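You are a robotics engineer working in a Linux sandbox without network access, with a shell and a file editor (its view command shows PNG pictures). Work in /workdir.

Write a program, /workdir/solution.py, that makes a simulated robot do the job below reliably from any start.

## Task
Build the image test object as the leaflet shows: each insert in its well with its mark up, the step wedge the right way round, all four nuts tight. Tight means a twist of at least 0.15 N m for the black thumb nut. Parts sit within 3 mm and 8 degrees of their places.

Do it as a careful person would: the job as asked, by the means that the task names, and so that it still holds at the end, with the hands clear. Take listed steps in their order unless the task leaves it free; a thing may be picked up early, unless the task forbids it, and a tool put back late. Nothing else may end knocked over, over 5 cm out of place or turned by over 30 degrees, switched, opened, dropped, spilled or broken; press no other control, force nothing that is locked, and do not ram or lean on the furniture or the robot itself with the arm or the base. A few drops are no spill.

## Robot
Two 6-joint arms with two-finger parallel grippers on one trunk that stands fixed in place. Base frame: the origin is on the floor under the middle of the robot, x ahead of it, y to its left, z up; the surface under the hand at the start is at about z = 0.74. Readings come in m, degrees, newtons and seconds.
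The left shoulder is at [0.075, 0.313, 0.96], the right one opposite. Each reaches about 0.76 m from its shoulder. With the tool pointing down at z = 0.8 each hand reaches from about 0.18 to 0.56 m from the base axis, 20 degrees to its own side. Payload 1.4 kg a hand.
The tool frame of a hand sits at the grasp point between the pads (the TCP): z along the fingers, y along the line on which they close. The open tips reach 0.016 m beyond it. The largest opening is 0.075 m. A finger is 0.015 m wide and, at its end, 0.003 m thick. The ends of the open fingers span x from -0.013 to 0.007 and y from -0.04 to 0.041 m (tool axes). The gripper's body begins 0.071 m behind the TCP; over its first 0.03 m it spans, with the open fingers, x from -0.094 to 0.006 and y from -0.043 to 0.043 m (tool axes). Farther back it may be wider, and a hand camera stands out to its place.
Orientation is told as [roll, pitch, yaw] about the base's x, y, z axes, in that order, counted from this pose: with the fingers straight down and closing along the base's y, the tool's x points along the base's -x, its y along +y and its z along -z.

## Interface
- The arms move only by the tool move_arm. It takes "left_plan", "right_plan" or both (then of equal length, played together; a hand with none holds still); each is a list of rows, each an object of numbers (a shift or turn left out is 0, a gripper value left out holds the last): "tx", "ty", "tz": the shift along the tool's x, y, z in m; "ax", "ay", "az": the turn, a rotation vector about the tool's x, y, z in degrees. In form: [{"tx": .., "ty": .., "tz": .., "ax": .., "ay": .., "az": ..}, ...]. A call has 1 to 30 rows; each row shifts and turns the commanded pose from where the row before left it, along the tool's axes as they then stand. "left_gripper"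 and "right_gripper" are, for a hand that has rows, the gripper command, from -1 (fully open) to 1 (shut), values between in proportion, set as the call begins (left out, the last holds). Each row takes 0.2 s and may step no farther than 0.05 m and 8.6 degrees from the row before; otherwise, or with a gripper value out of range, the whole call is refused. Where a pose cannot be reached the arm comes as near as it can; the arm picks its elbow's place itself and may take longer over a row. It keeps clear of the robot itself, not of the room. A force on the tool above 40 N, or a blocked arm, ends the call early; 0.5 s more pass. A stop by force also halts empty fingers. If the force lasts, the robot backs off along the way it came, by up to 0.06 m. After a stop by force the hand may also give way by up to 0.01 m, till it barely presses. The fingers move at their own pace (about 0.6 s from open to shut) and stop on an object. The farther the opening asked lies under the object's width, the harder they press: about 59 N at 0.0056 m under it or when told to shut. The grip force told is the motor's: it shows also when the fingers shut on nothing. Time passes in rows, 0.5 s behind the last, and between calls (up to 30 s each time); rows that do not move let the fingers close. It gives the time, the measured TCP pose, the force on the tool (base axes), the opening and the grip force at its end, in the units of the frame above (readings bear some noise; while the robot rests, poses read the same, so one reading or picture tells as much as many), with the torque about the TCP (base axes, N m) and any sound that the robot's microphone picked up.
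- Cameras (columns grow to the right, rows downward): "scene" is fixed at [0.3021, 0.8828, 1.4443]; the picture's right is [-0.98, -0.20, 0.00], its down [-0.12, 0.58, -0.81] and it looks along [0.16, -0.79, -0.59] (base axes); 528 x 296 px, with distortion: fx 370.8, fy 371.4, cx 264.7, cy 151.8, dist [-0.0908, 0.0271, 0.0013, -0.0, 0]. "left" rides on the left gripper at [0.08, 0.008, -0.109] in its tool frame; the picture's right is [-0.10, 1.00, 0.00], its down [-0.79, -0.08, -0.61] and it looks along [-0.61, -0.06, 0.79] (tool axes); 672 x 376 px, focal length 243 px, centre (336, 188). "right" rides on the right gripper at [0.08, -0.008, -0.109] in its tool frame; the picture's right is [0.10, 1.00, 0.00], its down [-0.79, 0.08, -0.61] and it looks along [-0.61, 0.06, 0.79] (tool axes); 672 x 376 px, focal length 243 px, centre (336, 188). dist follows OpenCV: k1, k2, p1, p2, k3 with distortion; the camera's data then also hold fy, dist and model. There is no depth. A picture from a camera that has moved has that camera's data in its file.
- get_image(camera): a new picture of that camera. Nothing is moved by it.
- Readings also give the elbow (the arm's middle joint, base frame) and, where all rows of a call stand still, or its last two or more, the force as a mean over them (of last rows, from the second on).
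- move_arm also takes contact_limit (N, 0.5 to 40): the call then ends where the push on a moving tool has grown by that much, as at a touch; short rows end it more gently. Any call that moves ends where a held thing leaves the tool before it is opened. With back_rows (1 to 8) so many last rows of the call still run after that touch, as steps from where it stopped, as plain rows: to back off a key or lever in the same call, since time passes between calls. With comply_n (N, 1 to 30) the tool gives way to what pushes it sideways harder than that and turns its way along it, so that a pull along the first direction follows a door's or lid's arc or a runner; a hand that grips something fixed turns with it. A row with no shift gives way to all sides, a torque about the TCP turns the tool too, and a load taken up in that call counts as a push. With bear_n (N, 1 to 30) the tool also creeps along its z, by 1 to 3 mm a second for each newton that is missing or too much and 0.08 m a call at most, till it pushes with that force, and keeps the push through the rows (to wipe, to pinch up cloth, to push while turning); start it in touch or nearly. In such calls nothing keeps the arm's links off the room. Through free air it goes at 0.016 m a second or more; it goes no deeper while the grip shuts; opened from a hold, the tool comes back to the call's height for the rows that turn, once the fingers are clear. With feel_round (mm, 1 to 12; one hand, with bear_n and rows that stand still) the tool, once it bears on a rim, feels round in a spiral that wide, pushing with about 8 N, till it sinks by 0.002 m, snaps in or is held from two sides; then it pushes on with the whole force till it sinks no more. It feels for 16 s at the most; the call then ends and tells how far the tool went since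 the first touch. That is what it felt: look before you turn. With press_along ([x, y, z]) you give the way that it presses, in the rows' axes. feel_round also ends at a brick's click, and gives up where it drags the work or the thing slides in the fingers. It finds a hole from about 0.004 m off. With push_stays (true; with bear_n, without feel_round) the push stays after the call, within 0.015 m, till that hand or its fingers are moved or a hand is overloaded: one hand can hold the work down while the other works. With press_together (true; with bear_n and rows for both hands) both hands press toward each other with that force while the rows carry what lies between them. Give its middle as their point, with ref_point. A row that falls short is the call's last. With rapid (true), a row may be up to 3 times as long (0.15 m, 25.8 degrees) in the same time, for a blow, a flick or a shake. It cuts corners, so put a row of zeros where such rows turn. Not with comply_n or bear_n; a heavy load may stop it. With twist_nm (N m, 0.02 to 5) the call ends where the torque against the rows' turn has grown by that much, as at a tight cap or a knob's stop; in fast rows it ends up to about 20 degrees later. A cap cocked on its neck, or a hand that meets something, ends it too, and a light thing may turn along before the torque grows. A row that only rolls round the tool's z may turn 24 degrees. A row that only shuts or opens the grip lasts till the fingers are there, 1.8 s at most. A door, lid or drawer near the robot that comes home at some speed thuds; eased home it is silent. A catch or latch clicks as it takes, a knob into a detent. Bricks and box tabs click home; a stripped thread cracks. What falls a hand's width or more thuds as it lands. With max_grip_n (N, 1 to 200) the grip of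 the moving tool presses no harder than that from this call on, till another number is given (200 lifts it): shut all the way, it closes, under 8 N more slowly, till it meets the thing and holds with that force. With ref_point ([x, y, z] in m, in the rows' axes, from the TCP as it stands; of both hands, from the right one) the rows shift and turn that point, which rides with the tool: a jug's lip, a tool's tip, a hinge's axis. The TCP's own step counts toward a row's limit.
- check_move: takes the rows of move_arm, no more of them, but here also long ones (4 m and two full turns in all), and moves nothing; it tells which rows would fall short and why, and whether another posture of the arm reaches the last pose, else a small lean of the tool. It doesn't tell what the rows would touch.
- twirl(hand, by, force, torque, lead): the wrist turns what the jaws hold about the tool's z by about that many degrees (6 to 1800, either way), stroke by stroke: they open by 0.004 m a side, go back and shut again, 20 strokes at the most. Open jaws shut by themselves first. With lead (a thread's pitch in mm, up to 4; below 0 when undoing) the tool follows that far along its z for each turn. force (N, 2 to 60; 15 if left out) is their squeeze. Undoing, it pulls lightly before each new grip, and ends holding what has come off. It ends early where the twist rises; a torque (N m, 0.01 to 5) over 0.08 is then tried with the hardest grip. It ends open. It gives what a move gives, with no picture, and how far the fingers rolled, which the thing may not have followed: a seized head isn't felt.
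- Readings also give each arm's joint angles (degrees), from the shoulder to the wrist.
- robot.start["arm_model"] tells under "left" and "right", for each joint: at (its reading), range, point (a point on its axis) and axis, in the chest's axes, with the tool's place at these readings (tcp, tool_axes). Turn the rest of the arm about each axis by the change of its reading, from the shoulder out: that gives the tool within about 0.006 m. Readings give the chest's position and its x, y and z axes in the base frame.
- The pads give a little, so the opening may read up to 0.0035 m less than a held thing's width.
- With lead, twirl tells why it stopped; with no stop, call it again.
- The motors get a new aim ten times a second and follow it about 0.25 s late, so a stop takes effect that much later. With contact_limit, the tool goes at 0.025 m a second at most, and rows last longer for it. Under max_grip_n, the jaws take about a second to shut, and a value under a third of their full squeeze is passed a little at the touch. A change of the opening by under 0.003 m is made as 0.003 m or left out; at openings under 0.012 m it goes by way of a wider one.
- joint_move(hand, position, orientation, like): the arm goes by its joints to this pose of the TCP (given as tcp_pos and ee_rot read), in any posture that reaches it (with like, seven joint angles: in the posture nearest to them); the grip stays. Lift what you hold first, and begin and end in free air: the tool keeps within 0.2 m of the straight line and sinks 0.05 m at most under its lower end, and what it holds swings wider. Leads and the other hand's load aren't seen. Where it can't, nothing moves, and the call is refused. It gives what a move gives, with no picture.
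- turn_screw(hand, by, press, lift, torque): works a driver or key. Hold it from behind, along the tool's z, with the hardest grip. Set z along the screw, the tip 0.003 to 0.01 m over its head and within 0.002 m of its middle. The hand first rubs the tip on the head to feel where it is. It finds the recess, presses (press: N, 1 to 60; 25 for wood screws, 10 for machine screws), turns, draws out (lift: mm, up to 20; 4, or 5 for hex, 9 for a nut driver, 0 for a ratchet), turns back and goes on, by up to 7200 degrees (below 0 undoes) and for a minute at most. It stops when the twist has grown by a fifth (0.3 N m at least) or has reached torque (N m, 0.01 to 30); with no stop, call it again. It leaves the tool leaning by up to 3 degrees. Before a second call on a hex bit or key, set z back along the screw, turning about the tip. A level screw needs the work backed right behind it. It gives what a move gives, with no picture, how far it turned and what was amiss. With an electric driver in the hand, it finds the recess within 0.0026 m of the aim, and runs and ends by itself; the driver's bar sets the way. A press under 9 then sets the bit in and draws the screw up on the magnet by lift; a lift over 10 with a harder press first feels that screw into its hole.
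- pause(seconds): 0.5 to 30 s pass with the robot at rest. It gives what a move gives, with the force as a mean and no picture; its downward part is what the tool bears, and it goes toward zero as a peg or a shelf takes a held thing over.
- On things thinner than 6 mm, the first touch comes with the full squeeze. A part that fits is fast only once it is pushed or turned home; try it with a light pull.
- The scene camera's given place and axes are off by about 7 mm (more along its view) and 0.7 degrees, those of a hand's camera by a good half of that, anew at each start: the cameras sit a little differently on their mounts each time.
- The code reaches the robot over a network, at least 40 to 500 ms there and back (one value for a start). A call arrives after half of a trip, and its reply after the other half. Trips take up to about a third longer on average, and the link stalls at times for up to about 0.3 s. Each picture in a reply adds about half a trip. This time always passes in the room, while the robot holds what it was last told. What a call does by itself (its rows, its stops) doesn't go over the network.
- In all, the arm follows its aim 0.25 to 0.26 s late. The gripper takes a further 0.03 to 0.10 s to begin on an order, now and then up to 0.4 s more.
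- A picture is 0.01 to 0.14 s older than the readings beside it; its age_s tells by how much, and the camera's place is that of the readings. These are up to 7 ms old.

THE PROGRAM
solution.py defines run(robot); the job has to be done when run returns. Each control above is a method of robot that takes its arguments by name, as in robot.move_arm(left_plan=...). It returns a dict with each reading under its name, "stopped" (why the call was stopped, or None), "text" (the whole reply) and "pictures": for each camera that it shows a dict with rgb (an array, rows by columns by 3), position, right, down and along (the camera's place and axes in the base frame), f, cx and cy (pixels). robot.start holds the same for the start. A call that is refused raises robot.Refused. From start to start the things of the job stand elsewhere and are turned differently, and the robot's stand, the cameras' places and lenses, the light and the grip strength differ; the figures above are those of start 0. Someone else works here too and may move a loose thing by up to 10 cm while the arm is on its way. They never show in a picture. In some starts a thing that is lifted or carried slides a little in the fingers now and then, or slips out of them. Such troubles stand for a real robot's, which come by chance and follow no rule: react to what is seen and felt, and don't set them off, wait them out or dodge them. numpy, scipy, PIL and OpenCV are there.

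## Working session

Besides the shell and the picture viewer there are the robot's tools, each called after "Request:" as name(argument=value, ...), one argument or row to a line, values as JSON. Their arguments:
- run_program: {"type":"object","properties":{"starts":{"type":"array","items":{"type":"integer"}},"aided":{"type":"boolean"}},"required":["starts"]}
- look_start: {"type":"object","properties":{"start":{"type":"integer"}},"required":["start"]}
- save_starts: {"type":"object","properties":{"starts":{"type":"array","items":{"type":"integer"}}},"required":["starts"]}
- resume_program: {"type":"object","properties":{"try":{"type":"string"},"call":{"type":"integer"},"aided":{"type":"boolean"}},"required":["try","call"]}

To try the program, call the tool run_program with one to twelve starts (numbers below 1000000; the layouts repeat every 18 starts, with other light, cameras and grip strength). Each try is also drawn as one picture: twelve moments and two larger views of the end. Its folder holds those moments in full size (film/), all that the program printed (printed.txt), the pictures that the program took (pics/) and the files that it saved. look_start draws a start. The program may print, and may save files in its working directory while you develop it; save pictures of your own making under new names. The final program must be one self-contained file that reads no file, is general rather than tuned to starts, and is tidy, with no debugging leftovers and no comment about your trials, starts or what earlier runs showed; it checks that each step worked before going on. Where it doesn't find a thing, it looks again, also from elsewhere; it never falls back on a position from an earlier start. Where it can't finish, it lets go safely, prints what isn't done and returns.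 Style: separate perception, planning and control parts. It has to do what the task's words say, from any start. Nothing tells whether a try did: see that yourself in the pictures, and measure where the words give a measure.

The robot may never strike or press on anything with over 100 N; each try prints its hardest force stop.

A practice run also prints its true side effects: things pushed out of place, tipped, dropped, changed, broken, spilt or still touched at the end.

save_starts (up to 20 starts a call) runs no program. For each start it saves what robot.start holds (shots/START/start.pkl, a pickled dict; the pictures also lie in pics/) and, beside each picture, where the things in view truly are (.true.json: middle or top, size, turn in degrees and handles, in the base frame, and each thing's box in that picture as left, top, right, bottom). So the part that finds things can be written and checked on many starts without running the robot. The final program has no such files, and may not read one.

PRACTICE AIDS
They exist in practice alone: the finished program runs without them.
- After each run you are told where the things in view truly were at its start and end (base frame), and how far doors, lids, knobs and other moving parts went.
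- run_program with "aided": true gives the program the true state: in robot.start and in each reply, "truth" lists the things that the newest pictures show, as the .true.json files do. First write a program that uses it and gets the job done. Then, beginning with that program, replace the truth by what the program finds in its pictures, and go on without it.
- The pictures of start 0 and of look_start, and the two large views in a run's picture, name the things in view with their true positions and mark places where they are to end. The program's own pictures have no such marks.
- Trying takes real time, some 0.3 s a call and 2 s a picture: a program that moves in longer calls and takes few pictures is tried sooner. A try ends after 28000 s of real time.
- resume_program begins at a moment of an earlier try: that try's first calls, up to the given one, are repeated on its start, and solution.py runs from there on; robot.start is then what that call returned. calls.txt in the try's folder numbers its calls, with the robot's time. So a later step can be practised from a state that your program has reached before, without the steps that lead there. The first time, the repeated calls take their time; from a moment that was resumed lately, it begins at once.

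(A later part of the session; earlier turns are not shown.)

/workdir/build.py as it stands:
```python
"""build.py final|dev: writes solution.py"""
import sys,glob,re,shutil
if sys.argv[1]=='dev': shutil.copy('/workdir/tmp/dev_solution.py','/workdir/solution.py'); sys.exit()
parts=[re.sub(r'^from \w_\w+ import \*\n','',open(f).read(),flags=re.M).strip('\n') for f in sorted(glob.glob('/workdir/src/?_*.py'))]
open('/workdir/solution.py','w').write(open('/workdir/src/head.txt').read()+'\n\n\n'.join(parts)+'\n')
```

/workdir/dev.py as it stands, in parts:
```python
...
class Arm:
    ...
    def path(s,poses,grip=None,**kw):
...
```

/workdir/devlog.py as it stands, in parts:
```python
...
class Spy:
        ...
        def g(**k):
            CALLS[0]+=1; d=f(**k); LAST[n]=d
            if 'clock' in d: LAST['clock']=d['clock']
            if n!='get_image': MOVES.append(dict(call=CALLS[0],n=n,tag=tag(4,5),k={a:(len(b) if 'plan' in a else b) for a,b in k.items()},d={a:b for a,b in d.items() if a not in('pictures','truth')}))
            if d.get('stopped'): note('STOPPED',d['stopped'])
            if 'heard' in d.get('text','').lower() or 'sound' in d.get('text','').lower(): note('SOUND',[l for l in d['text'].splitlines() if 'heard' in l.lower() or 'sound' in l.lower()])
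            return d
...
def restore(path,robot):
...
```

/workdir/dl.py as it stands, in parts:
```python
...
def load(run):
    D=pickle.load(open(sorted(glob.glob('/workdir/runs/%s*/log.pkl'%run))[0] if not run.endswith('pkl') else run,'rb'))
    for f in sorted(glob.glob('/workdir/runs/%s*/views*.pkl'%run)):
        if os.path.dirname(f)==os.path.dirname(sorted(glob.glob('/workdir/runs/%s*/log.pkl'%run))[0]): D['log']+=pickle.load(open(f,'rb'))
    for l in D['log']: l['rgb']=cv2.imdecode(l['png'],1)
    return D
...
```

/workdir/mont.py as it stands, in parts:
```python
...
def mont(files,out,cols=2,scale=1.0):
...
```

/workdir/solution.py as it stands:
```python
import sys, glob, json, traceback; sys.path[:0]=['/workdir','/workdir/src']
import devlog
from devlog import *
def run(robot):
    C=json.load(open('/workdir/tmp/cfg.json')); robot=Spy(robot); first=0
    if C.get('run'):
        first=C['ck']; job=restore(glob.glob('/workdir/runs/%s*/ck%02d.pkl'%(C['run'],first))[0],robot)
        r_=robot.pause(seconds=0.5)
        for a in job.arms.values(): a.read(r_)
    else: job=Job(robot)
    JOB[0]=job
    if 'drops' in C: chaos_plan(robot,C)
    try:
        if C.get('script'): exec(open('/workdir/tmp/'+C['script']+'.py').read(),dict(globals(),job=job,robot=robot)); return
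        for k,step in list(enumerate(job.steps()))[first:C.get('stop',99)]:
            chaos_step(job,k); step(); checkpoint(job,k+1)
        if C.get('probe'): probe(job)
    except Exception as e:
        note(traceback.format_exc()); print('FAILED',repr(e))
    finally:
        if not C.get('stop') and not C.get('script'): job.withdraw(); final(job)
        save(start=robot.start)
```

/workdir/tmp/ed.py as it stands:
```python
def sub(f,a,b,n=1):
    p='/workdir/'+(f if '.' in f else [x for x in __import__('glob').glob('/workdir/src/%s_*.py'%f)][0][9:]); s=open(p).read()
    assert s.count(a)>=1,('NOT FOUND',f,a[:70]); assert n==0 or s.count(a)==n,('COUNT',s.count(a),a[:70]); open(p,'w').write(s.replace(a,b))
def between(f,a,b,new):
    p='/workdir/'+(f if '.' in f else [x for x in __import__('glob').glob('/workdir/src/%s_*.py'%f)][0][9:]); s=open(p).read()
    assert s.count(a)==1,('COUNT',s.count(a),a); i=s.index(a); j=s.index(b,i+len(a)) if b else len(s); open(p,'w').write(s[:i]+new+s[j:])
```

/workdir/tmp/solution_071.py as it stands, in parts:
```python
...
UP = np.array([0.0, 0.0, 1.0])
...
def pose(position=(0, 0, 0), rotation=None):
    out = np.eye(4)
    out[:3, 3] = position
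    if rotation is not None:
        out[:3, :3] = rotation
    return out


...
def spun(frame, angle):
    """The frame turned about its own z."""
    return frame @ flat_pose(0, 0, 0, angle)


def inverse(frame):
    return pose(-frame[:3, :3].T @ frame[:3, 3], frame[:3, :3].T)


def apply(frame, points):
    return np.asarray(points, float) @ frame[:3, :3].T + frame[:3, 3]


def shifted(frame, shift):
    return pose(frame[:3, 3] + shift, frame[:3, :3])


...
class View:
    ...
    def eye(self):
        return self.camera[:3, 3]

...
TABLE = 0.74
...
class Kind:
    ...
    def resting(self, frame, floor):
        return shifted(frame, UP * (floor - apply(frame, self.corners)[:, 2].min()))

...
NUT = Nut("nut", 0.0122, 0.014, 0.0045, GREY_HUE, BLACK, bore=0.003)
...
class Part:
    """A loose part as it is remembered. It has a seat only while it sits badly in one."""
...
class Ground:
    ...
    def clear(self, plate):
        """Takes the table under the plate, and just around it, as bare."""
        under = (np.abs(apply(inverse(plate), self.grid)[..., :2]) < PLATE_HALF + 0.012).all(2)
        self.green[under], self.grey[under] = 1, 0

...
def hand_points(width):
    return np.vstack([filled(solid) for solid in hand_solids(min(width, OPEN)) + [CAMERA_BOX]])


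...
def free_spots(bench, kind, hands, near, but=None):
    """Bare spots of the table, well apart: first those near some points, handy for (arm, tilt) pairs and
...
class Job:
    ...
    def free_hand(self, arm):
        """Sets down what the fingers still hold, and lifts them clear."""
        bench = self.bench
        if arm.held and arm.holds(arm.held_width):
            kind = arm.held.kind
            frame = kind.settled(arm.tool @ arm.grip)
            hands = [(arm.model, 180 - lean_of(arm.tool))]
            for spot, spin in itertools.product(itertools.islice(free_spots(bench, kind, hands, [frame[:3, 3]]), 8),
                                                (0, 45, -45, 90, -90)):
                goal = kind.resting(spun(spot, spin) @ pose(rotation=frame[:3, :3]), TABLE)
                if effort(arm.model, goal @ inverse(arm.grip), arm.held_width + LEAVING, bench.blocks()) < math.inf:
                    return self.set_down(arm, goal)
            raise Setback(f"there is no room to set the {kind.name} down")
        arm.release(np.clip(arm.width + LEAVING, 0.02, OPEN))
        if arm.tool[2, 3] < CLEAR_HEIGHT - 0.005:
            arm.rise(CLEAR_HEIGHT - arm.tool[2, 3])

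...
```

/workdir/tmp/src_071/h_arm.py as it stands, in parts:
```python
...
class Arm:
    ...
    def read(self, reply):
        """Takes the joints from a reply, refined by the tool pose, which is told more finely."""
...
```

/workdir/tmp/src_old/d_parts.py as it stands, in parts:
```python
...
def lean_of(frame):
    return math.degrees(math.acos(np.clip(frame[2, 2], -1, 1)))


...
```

Request:
run_program(
  starts=[615067,627111],
  aided=true,
)

```text
start 615067: the program ran to its end; ended at 1881 s after 824 calls; force stops 0; side effects: none; picture: runs/072_start615067/film.png
truly, at the start (base frame, m): pink insert plate middle [0.478, -0.064, 0.766], turned -81.0 degrees; blue fibre insert middle [0.545, 0.19, 0.758], turned -90.0 degrees; yellow speck insert middle [0.649, 0.256, 0.758], turned -90.0 degrees; green mass insert middle [0.597, 0.124, 0.758], turned -90.0 degrees; green mass insert middle [0.649, 0.19, 0.758], turned -90.0 degrees; blue fibre insert middle [0.597, 0.256, 0.758], turned -90.0 degrees; yellow speck insert middle [0.545, 0.124, 0.758], turned -90.0 degrees; yellow speck insert middle [0.597, 0.19, 0.758], turned -90.0 degrees; green mass insert middle [0.545, 0.256, 0.758], turned -90.0 degrees; blue fibre insert middle [0.649, 0.124, 0.758], turned -90.0 degrees; step wedge middle [0.441, 0.154, 0.758], turned 0.0 degrees; clear cover plate middle [0.545, -0.276, 0.753], turned 0.0 degrees; red contrast plug middle [0.319, -0.384, 0.751], turned 58.0 degrees; white spacer middle [0.493, 0.256, 0.753], turned -90.0 degrees; white spacer middle [0.493, 0.19, 0.753], turned -90.0 degrees; white spacer middle [0.493, 0.124, 0.753], turned -90.0 degrees
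truly, at the end (base frame, m): pink insert plate middle [0.345, 0.001, 0.766], turned -86.0 degrees; blue fibre insert middle [0.379, 0.058, 0.764], turned -91.0 degrees; yellow speck insert middle [0.303, 0.052, 0.764], turned -143.0 degrees; green mass insert middle [0.384, -0.018, 0.764], turned -165.0 degrees; green mass insert middle [0.306, 0.014, 0.764], turned -164.0 degrees; blue fibre insert middle [0.309, -0.024, 0.764], turned 95.0 degrees; yellow speck insert middle [0.382, 0.019, 0.764], turned -6.0 degrees; green mass insert middle [0.341, 0.055, 0.764], turned 109.0 degrees; blue fibre insert middle [0.345, 0.018, 0.764], turned -79.0 degrees; step wedge middle [0.349, -0.058, 0.764], turned -86.0 degrees; clear cover plate middle [0.346, 0.001, 0.788], turned 94.0 degrees; red contrast plug middle [0.319, -0.384, 0.751], turned 58.0 degrees; white spacer middle [0.297, -0.089, 0.77], turned 169.0 degrees; white spacer middle [0.406, -0.081, 0.77], turned -114.0 degrees; white spacer middle [0.285, 0.082, 0.77], turned -164.0 degrees; black thumb nut middle [0.285, 0.083, 0.791], turned 23.0 degrees

start 627111: the program ran to its end; ended at 1420 s after 632 calls; force stops 0; side effects: ip nut is still touched; picture: runs/072_start627111/film.png
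truly, at the start (base frame, m): pink insert plate middle [0.467, -0.003, 0.766], turned -78.0 degrees; blue fibre insert middle [0.545, 0.24, 0.758], turned -90.0 degrees; yellow speck insert middle [0.649, 0.306, 0.758], turned -90.0 degrees; green mass insert middle [0.597, 0.174, 0.758], turned -90.0 degrees; green mass insert middle [0.649, 0.24, 0.758], turned -90.0 degrees; blue fibre insert middle [0.597, 0.306, 0.758], turned -90.0 degrees; yellow speck insert middle [0.545, 0.174, 0.758], turned -90.0 degrees; yellow speck insert middle [0.597, 0.24, 0.758], turned -90.0 degrees; green mass insert middle [0.545, 0.306, 0.758], turned -90.0 degrees; blue fibre insert middle [0.649, 0.174, 0.758], turned -90.0 degrees; step wedge middle [0.441, 0.204, 0.758], turned 0.0 degrees; clear cover plate middle [0.551, -0.211, 0.753], turned -2.0 degrees; red contrast plug middle [0.444, -0.315, 0.755], turned -92.0 degrees; white spacer middle [0.493, 0.306, 0.753], turned -90.0 degrees; white spacer middle [0.493, 0.24, 0.753], turned -90.0 degrees; white spacer middle [0.493, 0.174, 0.753], turned -90.0 degrees
truly, at the end (base frame, m): pink insert plate middle [0.352, 0.01, 0.766], turned -84.0 degrees; blue fibre insert middle [0.385, 0.068, 0.764], turned -95.0 degrees; yellow speck insert middle [0.309, 0.061, 0.764], turned -167.0 degrees; green mass insert middle [0.392, -0.008, 0.764], turned -157.0 degrees; green mass insert middle [0.313, 0.022, 0.764], turned -176.0 degrees; blue fibre insert middle [0.316, -0.016, 0.764], turned -80.0 degrees; yellow speck insert middle [0.389, 0.03, 0.764], turned -154.0 degrees; yellow speck insert middle [0.354, -0.011, 0.764], turned -153.0 degrees; green mass insert middle [0.347, 0.065, 0.764], turned 111.0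 degrees; blue fibre insert middle [0.35, 0.026, 0.764], turned -86.0 degrees; step wedge middle [0.358, -0.048, 0.764], turned -84.0 degrees; clear cover plate middle [0.352, 0.011, 0.788], turned 95.0 degrees; red contrast plug middle [0.444, -0.315, 0.755], turned -92.0 degrees; white spacer middle [0.29, 0.091, 0.77], turned -123.0 degrees; white spacer middle [0.398, 0.101, 0.77], turned -121.0 degrees; black thumb nut middle [0.289, 0.083, 0.81], turned -126.0 degrees
FAILED Setback('the nut could not be put in')
```

```bash
cd /workdir && cp tmp/solution_071.py solution.py && for r in runs/072_*; do echo $r; ls -l --time-style=full-iso $r | awk '{print $7,$9}' | grep "ck01\|ck15\|ck16\|ck17\|ck18\|ck19\|log.pkl" | cut -c1-8,19- | tr '\n' ' '; echo; grep "TRIAL\|PRINT" $r/dev.txt | sed 's/^\[[0-9]* [0-9]*s\] //; s/grip \[ */grip [/' | cut -c1-150; done
```

```text
runs/072_start615067
02:26:59 log.pkl 
PRINT Trying again: the blue insert is not home in its seat.
TRIAL 30 r gf 27 z -2.2 -2.5 up 12.4 spin  -1   0  -1   2   0  -1   0  -1  -1 grip [0.5  0.  -0.5 -0.  -0.7  0. ]
TRIAL 10 r gf 12 z -1.6 -1.9 up 14.0 spin  -2   0   0   0  -1   0  -5  -1   0 grip [0.5 -0.1 -0.6 -0.  -0.6  0. ]
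TRIAL  5 r gf 9 z -1.7 -1.9 up 13.3 spin   0   0   0  -1   0   0   0   0  -1 grip [0.2  0.  -0.9 -0.  -0.4  0. ]
TRIAL 30 r gf 26 z -1.9 -2.1 up 13.9 spin   0   0   0   0   0   0  -1   0   0 grip [0.2 -0.1 -0.6 -0.  -0.6  0. ]
TRIAL 10 r gf 13 z -1.7 -1.9 up 13.3 spin   0   0   0   0   0   0   0   0   0 grip [0.3  0.  -1.  -0.1 -0.1 -0. ]
TRIAL  5 r gf 8 z 0.1 -1.6 up 7.3 spin   1   3   2   1  -1   2   1   1   1 grip [1.3  0.1  1.2  0.1 -1.1  0. ]
TRIAL 30 r gf 27 z -2.2 -2.5 up 11.2 spin  -1   4   3  -1   1   3  -3   0   0 grip [0.9  0.2 -0.4  0.1 -0.9  0. ]
TRIAL 10 r gf 10 z -2.5 -2.9 up 12.1 spin   0   0   0   1   0   1   0   0   1 grip [0.4 -0.1 -1.6  0.  -0.6  0. ]
TRIAL  5 r gf 9 z -0.8 -1.2 up 13.4 spin  -2   0   1   6  -7  -1  -1   0  -1 grip [0.6  0.  -0.4  0.  -0.9  0. ]
TRIAL 30 r gf 27 z -0.6 -0.6 up 11.9 spin   1   0   0   0   0   0   0   0   0 grip [0.2 -0.1 -0.4 -0.  -0.9  0. ]
TRIAL 10 r gf 13 z -1.0 -0.8 up 13.0 spin  -1   0   0   0   0   0   0   0   0 grip [0.2  0.1 -0.4  0.  -0.6  0. ]
TRIAL  5 r gf 8 z 0.0 0.3 up 13.1 spin   0   0   0   0   0   0   0   0   0 grip [0.1 -0.1  0.1 -0.   0.4 -0. ]
TRIAL 30 r gf 27 z -1.8 -1.7 up 12.7 spin  -1   0   0   0   0   0   0   0   0 grip [0.4  0.  -0.8 -0.   0.1 -0. ]
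TRIAL 10 r gf 13 z -1.3 -1.4 up 13.5 spin   0  -1  -1   0  -1   0  -1  -1   0 grip [0.2 -0.1 -0.7 -0.1 -0.7  0. ]
TRIAL  5 r gf 7 z 0.3 -0.2 up 13.7 spin   1   1   1   0   1   2   1   1   0 grip [0.1  0.  -0.2 -0.1 -0.3  0. ]
TRIAL 30 r gf 26 z 0.4 0.5 up 12.1 spin  -1  -1   0   0   0  -1   0  -1   1 grip [0.3  0.1  0.2  0.   0.5 -0. ]
TRIAL 10 r gf 13 z -0.8 -1.2 up 13.8 spin   0   0   0   0   0   0  -1   0   0 grip [0.2 -0.2 -0.9 -0.  -0.3  0. ]
TRIAL  5 r gf 8 z -0.6 -1.1 up 13.3 spin  -1  -1  -2  -1   0   2  -1   0  -1 grip [1.3  0.3  2.1  0.  -0.9  0. ]
TRIAL 30 r gf 26 z -3.3 -3.9 up 13.0 spin   0   0   0   1   0  -1   0   0   0 grip [0.5 -0.1 -1.7 -0.  -0.8  0. ]
TRIAL 10 r gf 13 z -1.7 -2.1 up 13.2 spin   1   0  -1   0   0   0   0   1   0 grip [0.3  0.  -1.1  0.1 -1.3  0. ]
TRIAL  5 r gf 8 z -1.2 -1.6 up 13.0 spin   2   2   2   0   1   0  -2   1   1 grip [1.  -0.1  0.7  0.  -0.9  0. ]
TRIAL 30 r gf 26 z -2.4 -2.9 up 13.0 spin  -1  -1   0   0   0   0   0   0   0 grip [0.5 -0.  -1.7  0.  -0.1  0. ]
TRIAL 10 r gf 13 z -1.7 -2.2 up 14.4 spin   0   0  -1   0   0   0   0  -1   0 grip [0.1  0.  -1.4  0.1 -0.4  0. ]
TRIAL  5 r gf 5 z -1.1 -1.8 up 13.5 spin   0   1   1   0   0   1   0   1   0 grip [0.  -0.  -1.3 -0.1 -0.2 -0. ]
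TRIAL STUCK 30 l gf 27 z 1.2 0.8 up 1.7 back 1.7 spin   0   0  -1   1   0   0   0   0   0
TRIAL 30 l gf 28 z -1.1 -1.5 up 15.8 spin   0   0  -1   0   0   0   0   0   0 grip [0.1 -0.  -0.5  0.  -0.2  0. ]
TRIAL 10 l gf 13 z -1.3 -1.7 up 13.8 spin  -1   0   0   0  -1   0  -1   0   0 grip [-0.1 -0.  -0.9  0.  -0.3  0. ]
TRIAL  5 l gf 4 z -1.3 -2.2 up 13.9 spin   0   0  -3   0   0   2   1   0   0 grip [-1.1  0.1 -4.8 -0.   0.9 -0. ]
TRIAL 30 l gf 25 z 2.3 2.2 up 14.0 spin   0   1   2   0   1   1   0   1   1 grip [-0.3 -0.1 -0.2 -0.   0.4 -0. ]
TRIAL 10 l gf 13 z 2.5 3.0 up 13.2 spin   0   0   0   0   0   0   0   0   0 grip [-0.2  0.1  0.3  0.   0.3 -0. ]
TRIAL  5 l gf 8 z 2.1 2.7 up 13.2 spin   0   0   0   0   0   0   0   0   0 grip [-0.2 -0.1  0.2  0.  -0.  -0. ]
TRIAL 30 l gf 27 z 1.7 2.4 up 13.9 spin   0   0   0   0   0   0   0   0   0 grip [-0.1  0.   0.2  0.   0.1 -0. ]
TRIAL 10 l gf 13 z 0.1 -0.1 up 14.9 spin   0   0   0   0   0   0   0   0   0 grip [-0.2 -0.  -0.6  0.   0.3 -0. ]
TRIAL  5 l gf 5 z -1.2 -2.0 up 14.0 spin   0  -1  -1  -1  -1  -1  -1   1  -2 grip [-1.   0.  -4.5  0.   1.  -0. ]
TRIAL 30 l gf 26 z 2.8 3.5 up 14.1 spin   0   0   0   0   0   0   0   0   0 grip [-0.2 -0.   0.3  0.   0.  -0. ]
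TRIAL 10 l gf 13 z 1.9 2.5 up 14.2 spin   0   0   0   0   0   0   0   0   0 grip [-0.2 -0.   0.2  0.   0.2 -0. ]
TRIAL  5 l gf 8 z 2.1 2.8 up 12.9 spin   0   0   0   0   0   0   0   0   0 grip [-0.3  0.  -0.1  0.   0.2 -0. ]
runs/072_start627111
02:13:49 log.pkl 
TRIAL STUCK 30 r gf 29 z -0.9 -1.1 up 3.7 back 3.7 spin  -1  -2   1  -1  -1  -1  -2   0  -3
TRIAL STUCK 30 r gf 27 z -2.0 -2.5 up 2.5 back 2.5 spin   0   0   0   0   0  -1   0   0   0
TRIAL 30 l gf 28 z -2.0 -1.5 up 9.4 spin  -7  -1   2   0   1  -1   0   1   0 grip [0.7  0.   0.3  0.  -2.8 -0.1]
TRIAL 10 l gf 11 z -2.2 -2.1 up 11.1 spin  -8  -2  -1   1  -1  -1  -1   1   0 grip [0.1 -0.  -2.6  0.  -0.8 -0. ]
TRIAL  5 l gf 9 z 1.5 2.2 up 11.4 spin   0   0   0   0   0   0   0   0   0 grip [-0.   0.  -0.1 -0.  -0.4 -0. ]
TRIAL 30 l gf 28 z 1.7 2.5 up 11.7 spin  -1   0   3   0   3   0   0  -3   0 grip [0.4 0.  0.9 0.  0.2 0. ]
TRIAL STUCK 10 l gf 11 z 0.0 0.5 up 0.8 back 0.8 spin   1   1   0   0   0   1   0   0   0
TRIAL 30 l gf 29 z -1.2 -0.9 up 12.3 spin   0   0   0   0  -1   0   0  -1   0 grip [0.3  0.1 -0.8  0.   0.2 -0. ]
TRIAL 10 l gf 13 z -0.0 -0.3 up 13.3 spin   0   0   0   0   1   0   1   1   0 grip [0.1 -0.  -0.9 -0.  -0.6  0. ]
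TRIAL  5 l gf 4 z -1.4 -2.7 up 13.0 spin   2   3   0   0   0   0   0   1   0 grip [-0.5  0.1 -4.4 -0.   0.5 -0. ]
TRIAL 30 l gf 26 z 1.5 2.0 up 12.2 spin   0   0   0   0   0   0   0   0   0 grip [-0.1  0.  -0.   0.  -0.5  0. ]
TRIAL 10 l gf 14 z 1.5 1.9 up 10.9 spin   0   0   0   0   0   0   0   0   0 grip [-0.2  0.1  0.1  0.   0.5 -0. ]
TRIAL  5 l gf 9 z 2.2 2.9 up 11.4 spin   0   0   0   0   0   0   0   0   0 grip [-0.1  0.   0.2  0.  -0.2  0. ]
TRIAL 30 l gf 28 z 0.8 0.8 up 12.7 spin   2   0   0   0  -1  -7   0  -2   0 grip [-0.1 -0.1 -0.6 -0.  -0.2  0. ]
TRIAL 10 l gf 14 z 0.7 0.5 up 13.1 spin   1   0   1   0   0   0   0   1   0 grip [-0.1  0.  -0.6  0.   0.4 -0. ]
TRIAL  5 l gf 8 z 0.6 0.3 up 12.9 spin  -1   0  -1   0   0  -2   0  -3  -1 grip [-1.1  0.1 -3.9  0.   2.7 -0. ]
TRIAL 30 l gf 26 z 4.0 4.8 up 11.8 spin   0   0   0   0   0   0   0   0   0 grip [-0.2 -0.   0.3 -0.   0.7 -0. ]
TRIAL 10 l gf 8 z -1.7 -1.1 up 12.5 spin   0   0   0   0   0   0   0   0   0 grip [0. 0. 0. 0. 0. 0.]
TRIAL  5 l gf 7 z 1.3 -0.5 up 11.6 spin   0   0   0   0   0   0   0   0   0 grip [0. 0. 0. 0. 0. 0.]
PRINT Trying again: the nut did not go in.
PRINT Trying again: there is no room to set the nut down.
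PRINT Trying again: there is no room to set the nut down.
PRINT Trying again: there is no room to set the nut down.
PRINT Trying again: there is no room to set the nut down.
PRINT Trying again: there is no room to set the nut down.
PRINT Trying again: there is no room to set the nut down.
PRINT Trying again: there is no room to set the nut down.
PRINT Trying again: there is no room to set the nut down.
PRINT Trying again: there is no room to set the nut down.
PRINT Trying again: there is no room to set the nut down.
PRINT Trying again: there is no room to set the nut down.
PRINT Trying again: there is no room to set the nut down.
PRINT Trying again: there is no room to set the nut down.
PRINT Trying again: there is no room to set the nut down.
```

```bash
cd /workdir && grep -n "did not go in" runs/072_start627111/dev.txt; n=$(grep -n "did not go in" runs/072_start627111/dev.txt | head -1 | cut -d: -f1); sed -n "$((n-42)),$((n+2))p" runs/072_start627111/dev.txt | grep -v "move" | sed 's/  */ /g' | cut -c1-150; sed -n 93,99p src/d_parts.py; sed -n 146,159p src/g_plan.py; sed -n 192,210p src/g_plan.py; sed -n 65,139p src/e_bench.py; cat > tmp/z3.py <<'E'
from dl import *
D=load('072_start627111'); L=D['log']
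for l in L[-8:]:
    f=l['tool']@l['grip']; print(l['call'],l['h'],l['held'],'w',l['w'],'lean',lean_of(f),'tool lean',180-lean_of(l['tool']),l['grip'][:3,3]*1e3,l['q'])
print(D['moves'][-1]['d']['left_joint angles'],D['moves'][-1]['d']['left_ee_rot'])
mont([np.ascontiguousarray(l['rgb'][100:300,200:480,::-1]) for l in L[-8:]],'tmp/m.png',4,1)
E
timeout 60 python3 -c "exec(open('tmp/z3.py').read())"
```

```text
686:[632 1420s] PRINT Trying again: the nut did not go in.
[602 1336s] held q0.41 c0.98 s0.52 d [0. 0. 0. 0. 0. 0.]
[602 1336s] plate find_plate<approach n233 q0.69 d[ 0.2 0. 0. 0.1 -0. 0.1] err[ 0.6 4.3 -1.2 0.7 0. 0.2]
[602 1336s] TRIAL 5 l gf 7 z 1.3 -0.5 up 11.6 spin 0 0 0 0 0 0 0 0 0 grip [0. 0. 0. 0. 0. 0.]
[604 1339s] held q0.47 c0.97 s0.50 d [0. 0. 0. 0. 0. 0.]
[604 1339s] plate find_plate<approach n203 q0.63 d[-0.4 -0.5 0.2 -0.3 0.1 -0.1] err[ 0.2 3.9 -1. 0.4 0.1 0.1]
[606 1344s] CONTACT nut 0.6 off [-0.2 0.3]
[608 1349s] THREADED False
[611 1358s] held q0.41 c0.97 s0.52 d [0. 0. 0. 0. 0. 0.]
[611 1358s] plate find_plate<approach n208 q0.64 d[-0.3 -0. -0.1 0.2 0.1 0.1] err[-0. 3.8 -1.1 0.6 0.2 0.1]
[613 1363s] CONTACT nut 0.4 off [-0.7 1.8]
[616 1372s] THREADED False
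[619 1381s] held q0.52 c0.97 s0.50 d [-0.7 0.2 -5. 0. 0.7 -0. ]
[619 1381s] plate find_plate<approach n201 q0.62 d[ 0.5 0.4 0.3 0.1 -0.1 0. ] err[ 0.5 4.2 -0.8 0.7 0.1 0.2]
[621 1386s] CONTACT nut 4.7 off [-0.1 -1.2]
[624 1396s] THREADED False
[627 1406s] held q0.49 c0.99 s0.52 d [0. 0. 0. 0. 0. 0.]
[627 1406s] plate find_plate<approach n189 q0.61 d[-0. 0.1 -0.1 -0.2 0.1 0. ] err[ 0.5 4.3 -0.9 0.4 0.2 0.2]
[629 1410s] CONTACT nut 6.1 off [0.6 0.9]
[632 1420s] THREADED False
[632 1420s] PRINT Trying again: the nut did not go in.
[632 1420s] PRINT Trying again: there is no room to set the nut down.
[632 1420s] PRINT Trying again: there is no room to set the nut down.
    def settled(self, frame):
        """The pose into which the part rocks when it is let go."""
        if abs(frame[2, 2]) < 0.7:
            return lying_pose(frame[:3, 3], bearing(frame[:3, 2]), frame[2, 0] > 0)
        upright = flat_pose(*frame[:3, 3], yaw_of(frame))
        return upright if frame[2, 2] > 0 or self.reversible else overturned(upright)

def effort(model, tool, width, blocks):
    """How awkward a tool pose is, by a straight elbow, a wrist near its end and things close by."""
    joints = model.solve(tool, elbow=24, margin=3) if model.distance(tool[:3, 3]) < 0.7 else None
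    if joints is None or model.solve(shifted(tool, 0.04 * UP), joints, elbow=19, margin=2.5) is None:
        return math.inf
    points = apply(tool, hand_points(round(width, 3)))
    gap = min(clearance(points, blocks, 0.008), clearance(points, TRUNK, 0.04) - 0.019)
    if gap < 0.001:
        return math.inf
    elbow = joints[2] + min(0, model.bend(joints)[2])
    closeness = ((0.008 - gap) / 0.004) ** 2 + (clearance(points[::7], halos(blocks), 0) / 0.02) ** 2
    return (max(0, 52 - elbow) / 14) ** 2 + (joints[5] / 110) ** 4 + closeness


def free_spots(bench, kind, hands, near, but=None):
    """Bare spots of the table, well apart: first those near some points, handy for (arm, tilt) pairs and
    far from tall things."""
    spots = bench.ground.grid[::4, ::4].reshape(-1, 3)
    spots = spots[(bench.ground.room(spots) > kind.span + 0.018) & (spots[:, 0] > 0.25)]
    costs = sum(np.linalg.norm(spots - point, axis=1) for point in near) / 0.1
    for model, tilt in hands:
        costs += (np.maximum(0, np.abs(model.distance(spots) - 0.35 - 0.004 * tilt) - 0.06) / 0.03) ** 2
        costs += (np.maximum(0, 0.29 + 0.002 * tilt - spots[:, 0]) / 0.03) ** 2
    heaps = np.array([heap[:2] for heap in bench.ground.heaps() if heap[6] > TABLE + 0.08] or [(0, 0)])
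    costs += (np.maximum(0, 0.22 - cdist(spots[:, :2], heaps).min(1)) / 0.02) ** 2
    blocks, given = bench.things(but), []
    for spot in spots[np.argsort(costs)]:
        if (all(np.linalg.norm(spot - other) > 0.05 for other in given)
                and clearance(spot[None] - 0.1 * UP, blocks, 0.2) > kind.span + 0.03):
            given.append(spot)
            yield pose(spot + UP * kind.height / 2)


class Ground:
    """A map of the table that counts the views which show each cell, as green table, and as grey tray."""

    CELL, ORIGIN, SIZE = 0.004, np.array([0.16, -0.64]), (320, 150)

    def __init__(self):
        self.grid = np.dstack([np.indices(self.SIZE)[::-1].transpose(1, 2, 0) * self.CELL + self.ORIGIN,
                               np.full(self.SIZE, TABLE)])
        self.seen, self.green, self.grey = np.zeros((3, *self.SIZE), int)

    @property
    def bare(self):
        return 2 * self.green > self.grey

    def add(self, view):
        colours = cv2.GaussianBlur(view.from_above(self.grid), (3, 3), 0.5)
        near = np.linalg.norm(self.grid - view.eye, axis=2) < 0.45
        self.seen += near & np.isfinite(colours).all(2)
        self.green += near & (likeness(colours, TABLE_HUE, 0.045) > 0.5)
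        self.grey += near & (likeness(colours, GREY_HUE, 0.06) > 0.5)

    def clear(self, plate):
        """Takes the table under the plate, and just around it, as bare."""
        under = (np.abs(apply(inverse(plate), self.grid)[..., :2]) < PLATE_HALF + 0.012).all(2)
        self.green[under], self.grey[under] = 1, 0

    def depth_in(self, area):
        """How far each cell lies within an area, specks aside."""
        area = cv2.medianBlur(np.uint8(area), 3)
        return cv2.distanceTransform(area, cv2.DIST_L2, 5) * self.CELL

    def room(self, points, taken=False):
        """The distance from each point to the end of the bare table, less the cells taken; below 0 beyond it."""
        free = self.bare > taken
        field = self.depth_in(free) - self.depth_in(~free)
        cells = np.clip(np.round((points[..., :2] - self.ORIGIN) / self.CELL).astype(int), 0,
                        np.array(self.SIZE[::-1]) - 1)
        return field[cells[..., 1], cells[..., 0]]

    def heaps(self):
        """Blocks for whatever lies about that is not of the job, taken to rise steeply from its edge."""
        inside = self.depth_in((self.seen > 0) & (self.green + self.grey == 0))[::5, ::5]
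        return [(x, y, 0, 0, 0, 0.014, TABLE + min(0.02 + 2 * depth, 0.11))
                for (x, y, _), depth in zip(self.grid[::5, ::5][inside > 0.015], inside[inside > 0.015])]


class Bench:
    """The plate, the seats that are filled, the loose parts and the ground."""

    PLATE_BOX = box(*np.outer(PLATE_HALF, (-1, 1)), (TABLE - PLATE_TOP, STUD_HEIGHT))

    def __init__(self):
        self.plate, self.seats, self.filled, self.parts, self.ground = None, leaflet(), [], [], Ground()

    def blocks(self, but=None):
        """All that stands in the hand's way, but one loose part or the plate."""
        return np.vstack([TRUNK, (0, 0, 0, 1, 1, 0, TABLE), self.things(but)])

    def things(self, but):
        """The blocks of what lies on the table."""
        rows = self.ground.heaps()
        for part in self.loose_parts():
            rows += part.kind.blocks(part.pose) if part is not but else []
        if self.plate is not None and but is not self.plate:
            plate = levelled(self.plate, PLATE_TOP)
            rows.append((*plate[:2, 3], yaw_of(plate), *PLATE_HALF, 0, PLATE_TOP))
            rows += [(*apply(plate, (*stud, 0))[:2], 0, 0, 0, STUD_RADIUS, PLATE_TOP + STUD_HEIGHT) for stud in STUDS]
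            rows += [block for seat in self.filled for block in seat.kind.blocks(self.home(seat))]
        return np.reshape(rows, (-1, 7))

    def room(self, points):
        """The distance from each point to the end of the bare table or to a loose part."""
        grid = self.ground.grid[..., :2]
        return self.ground.room(points, sum(np.linalg.norm(grid - part.pose[:2, 3], axis=2) < part.kind.span
                                            for part in self.loose_parts() if part.kind is not COVER))
584 left nut w 0.0226 lean 0.047551374287584845 tool lean 0.7493704585184844 [-0.06  0.21  6.35] [ 34.73  18.48 123.47  37.62  87.99  94.73]
590 left nut w 0.0226 lean 0.49558809022673467 tool lean 2.3812774923453617 [-1.19  0.33  2.48] [ 35.28  19.14 122.91  38.1   91.06  94.09]
596 left nut w 0.0217 lean 1.0256047397800854 tool lean 3.4940100021552496 [-1.43  0.3   2.82] [ 36.29  19.64 121.76  39.24  92.09  95.11]
602 left nut w 0.0217 lean 0.5944930460628157 tool lean 3.1236202023904127 [-1.43  0.3   2.82] [ 35.89  19.64 122.19  38.49  91.78  94.46]
604 left nut w 0.0217 lean 0.6507523641413144 tool lean 3.246200562306825 [-1.43  0.3   2.82] [ 36.08  18.77 123.4   38.33  91.87 100.1 ]
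611 left nut w 0.0217 lean 0.5118039458026209 tool lean 3.097431653604758 [-1.43  0.3   2.82] [ 36.09  18.63 123.56  38.28  91.72  99.91]
619 left nut w 0.0217 lean 0.5026527683571297 tool lean 3.0624042971793415 [-1.43  0.3   2.82] [ 36.07  19.11 122.66  38.76  91.67 100.25]
627 left nut w 0.0217 lean 0.7935373530491245 tool lean 4.123282321257307 [-2.09  0.5  -2.22] [ 36.5   19.64 123.19  37.97  92.7  100.62]
[48.4, 18.5, 0.0, 122.1, 39.0, 85.2, -103.8] [1.5, -4.6, -152.2]
```

View /workdir/tmp/m.png

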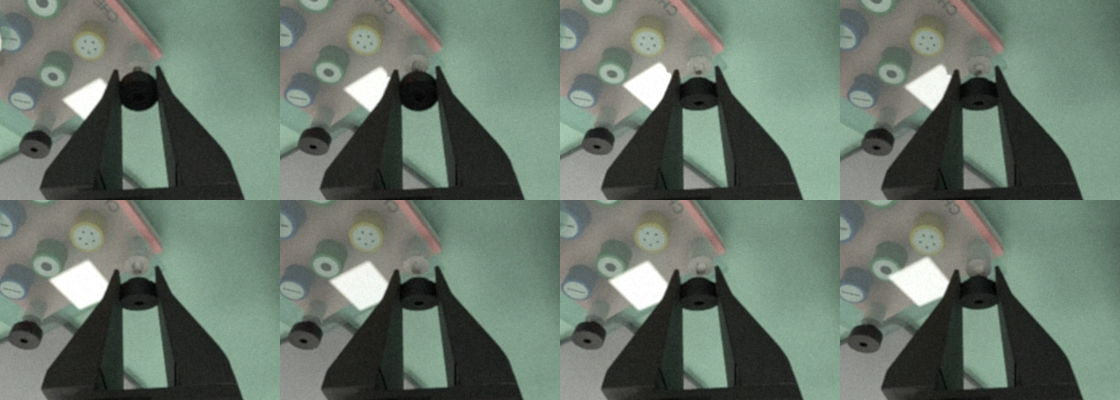

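```bash
cd /workdir && cat > tmp/e1.py <<'E'
from ed import *
sub('i','''        """Sets down what the fingers still hold, and lifts them clear."""''','''        """Sets down what the fingers still hold, as low as their tips allow, and lifts them clear."""''')
sub('i','''            hands = [(arm.model, 180 - lean_of(arm.tool))]
            for spot, spin in itertools.product(itertools.islice(free_spots(bench, kind, hands, [frame[:3, 3]]), 8),
                                                (0, 45, -45, 90, -90)):
                goal = kind.resting(spun(spot, spin) @ pose(rotation=frame[:3, :3]), TABLE)
''','''            spots = free_spots(bench, kind, [(arm.model, 180 - lean_of(arm.tool))], [frame[:3, 3]])
            for gap, spot, spin in itertools.product((0, 0.005, 0.01, 0.015), itertools.islice(spots, 8),
                                                     (0, 45, -45, 90, -90)):
                goal = kind.resting(spun(spot, spin) @ pose(rotation=frame[:3, :3]), TABLE + gap)
''')
E
(cd tmp && python3 e1.py) && cat > tmp/z3.py <<'E'
import sys; sys.path[:0]=['/workdir','/workdir/src']
import devlog,glob,time
from devlog import *
class R_: pass
L=pickle.load(open(sorted(glob.glob('runs/072_start627111/views*.pkl'))[-1],'rb')); l=L[-1]
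for ck in ('067_start2','067_start7','067_start11'):
    job=restore('/workdir/runs/%s/ck18.pkl'%ck,R_()); arm=[a for a in job.arms.values() if a.hand=='left'][0]
    for dz in (0,.008):
        arm.joints=l['q']; arm.width=l['w']; arm.held=Part(NUT,np.eye(4)); arm.grip=shifted(l['grip'],dz*UP)
        job.set_down=lambda a,g:print(ck,dz,'set down',g[:3,3]*1e3,'tips',(apply(g@inverse(a.grip),hand_points(.03))[:,2].min()-TABLE)*1e3)
        t=time.time(); job.free_hand(arm); print(round(time.time()-t,1))
E
timeout 100 python3 tmp/z3.py; python3 build.py final && diff tmp/solution_071.py solution.py; awk 'length>120' solution.py; cp solution.py tmp/solution_073.py; for d in runs/071_*; do echo $d $(stat -c %y $d/solution.py $d/pics/$(ls $d/pics | head -1) $d/film.png | cut -c12-19); done
```

```text
067_start2 0 set down [320. 144. 757.] tips -1.7039732844950084
0.3
067_start2 0.008 set down [320. 144. 752.] tips 1.2821826026567784
0.1
067_start7 0 set down [304. 144. 757.] tips -1.7039732844950084
0.2
067_start7 0.008 set down [304. 144. 752.] tips 1.2821826026567784
0.1
067_start11 0 set down [320. 144. 757.] tips -1.7039732844950084
0.2
067_start11 0.008 set down [320. 144. 752.] tips 1.2821826026567784
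0.1
2354c2354
<         """Sets down what the fingers still hold, and lifts them clear."""
---
>         """Sets down what the fingers still hold, as low as their tips allow, and lifts them clear."""
2359,2362c2359,2362
<             hands = [(arm.model, 180 - lean_of(arm.tool))]
<             for spot, spin in itertools.product(itertools.islice(free_spots(bench, kind, hands, [frame[:3, 3]]), 8),
<                                                 (0, 45, -45, 90, -90)):
<                 goal = kind.resting(spun(spot, spin) @ pose(rotation=frame[:3, :3]), TABLE)
---
>             spots = free_spots(bench, kind, [(arm.model, 180 - lean_of(arm.tool))], [frame[:3, 3]])
>             for gap, spot, spin in itertools.product((0, 0.005, 0.01, 0.015), itertools.islice(spots, 8),
>                                                      (0, 45, -45, 90, -90)):
>                 goal = kind.resting(spun(spot, spin) @ pose(rotation=frame[:3, :3]), TABLE + gap)
runs/071_start600012 00:51:19 00:00:00 00:00:00
runs/071_start603023 00:50:20 00:00:00 00:00:00
runs/071_start606034 00:50:23 00:00:00 00:00:00
runs/071_start609045 00:50:54 00:00:00 00:00:00
runs/071_start612056 00:50:53 00:00:00 00:00:00
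runs/071_start615067 00:51:17 00:00:00 00:00:00
runs/071_start618078 00:50:54 00:00:00 00:00:00
runs/071_start621089 00:51:18 00:00:00 00:00:00
runs/071_start624100 00:50:23 00:00:00 00:00:00
runs/071_start627111 00:50:21 00:00:00 00:00:00
runs/071_start630122 00:51:17 00:00:00 00:00:00
runs/071_start633133 00:50:52 00:00:00 00:00:00
```

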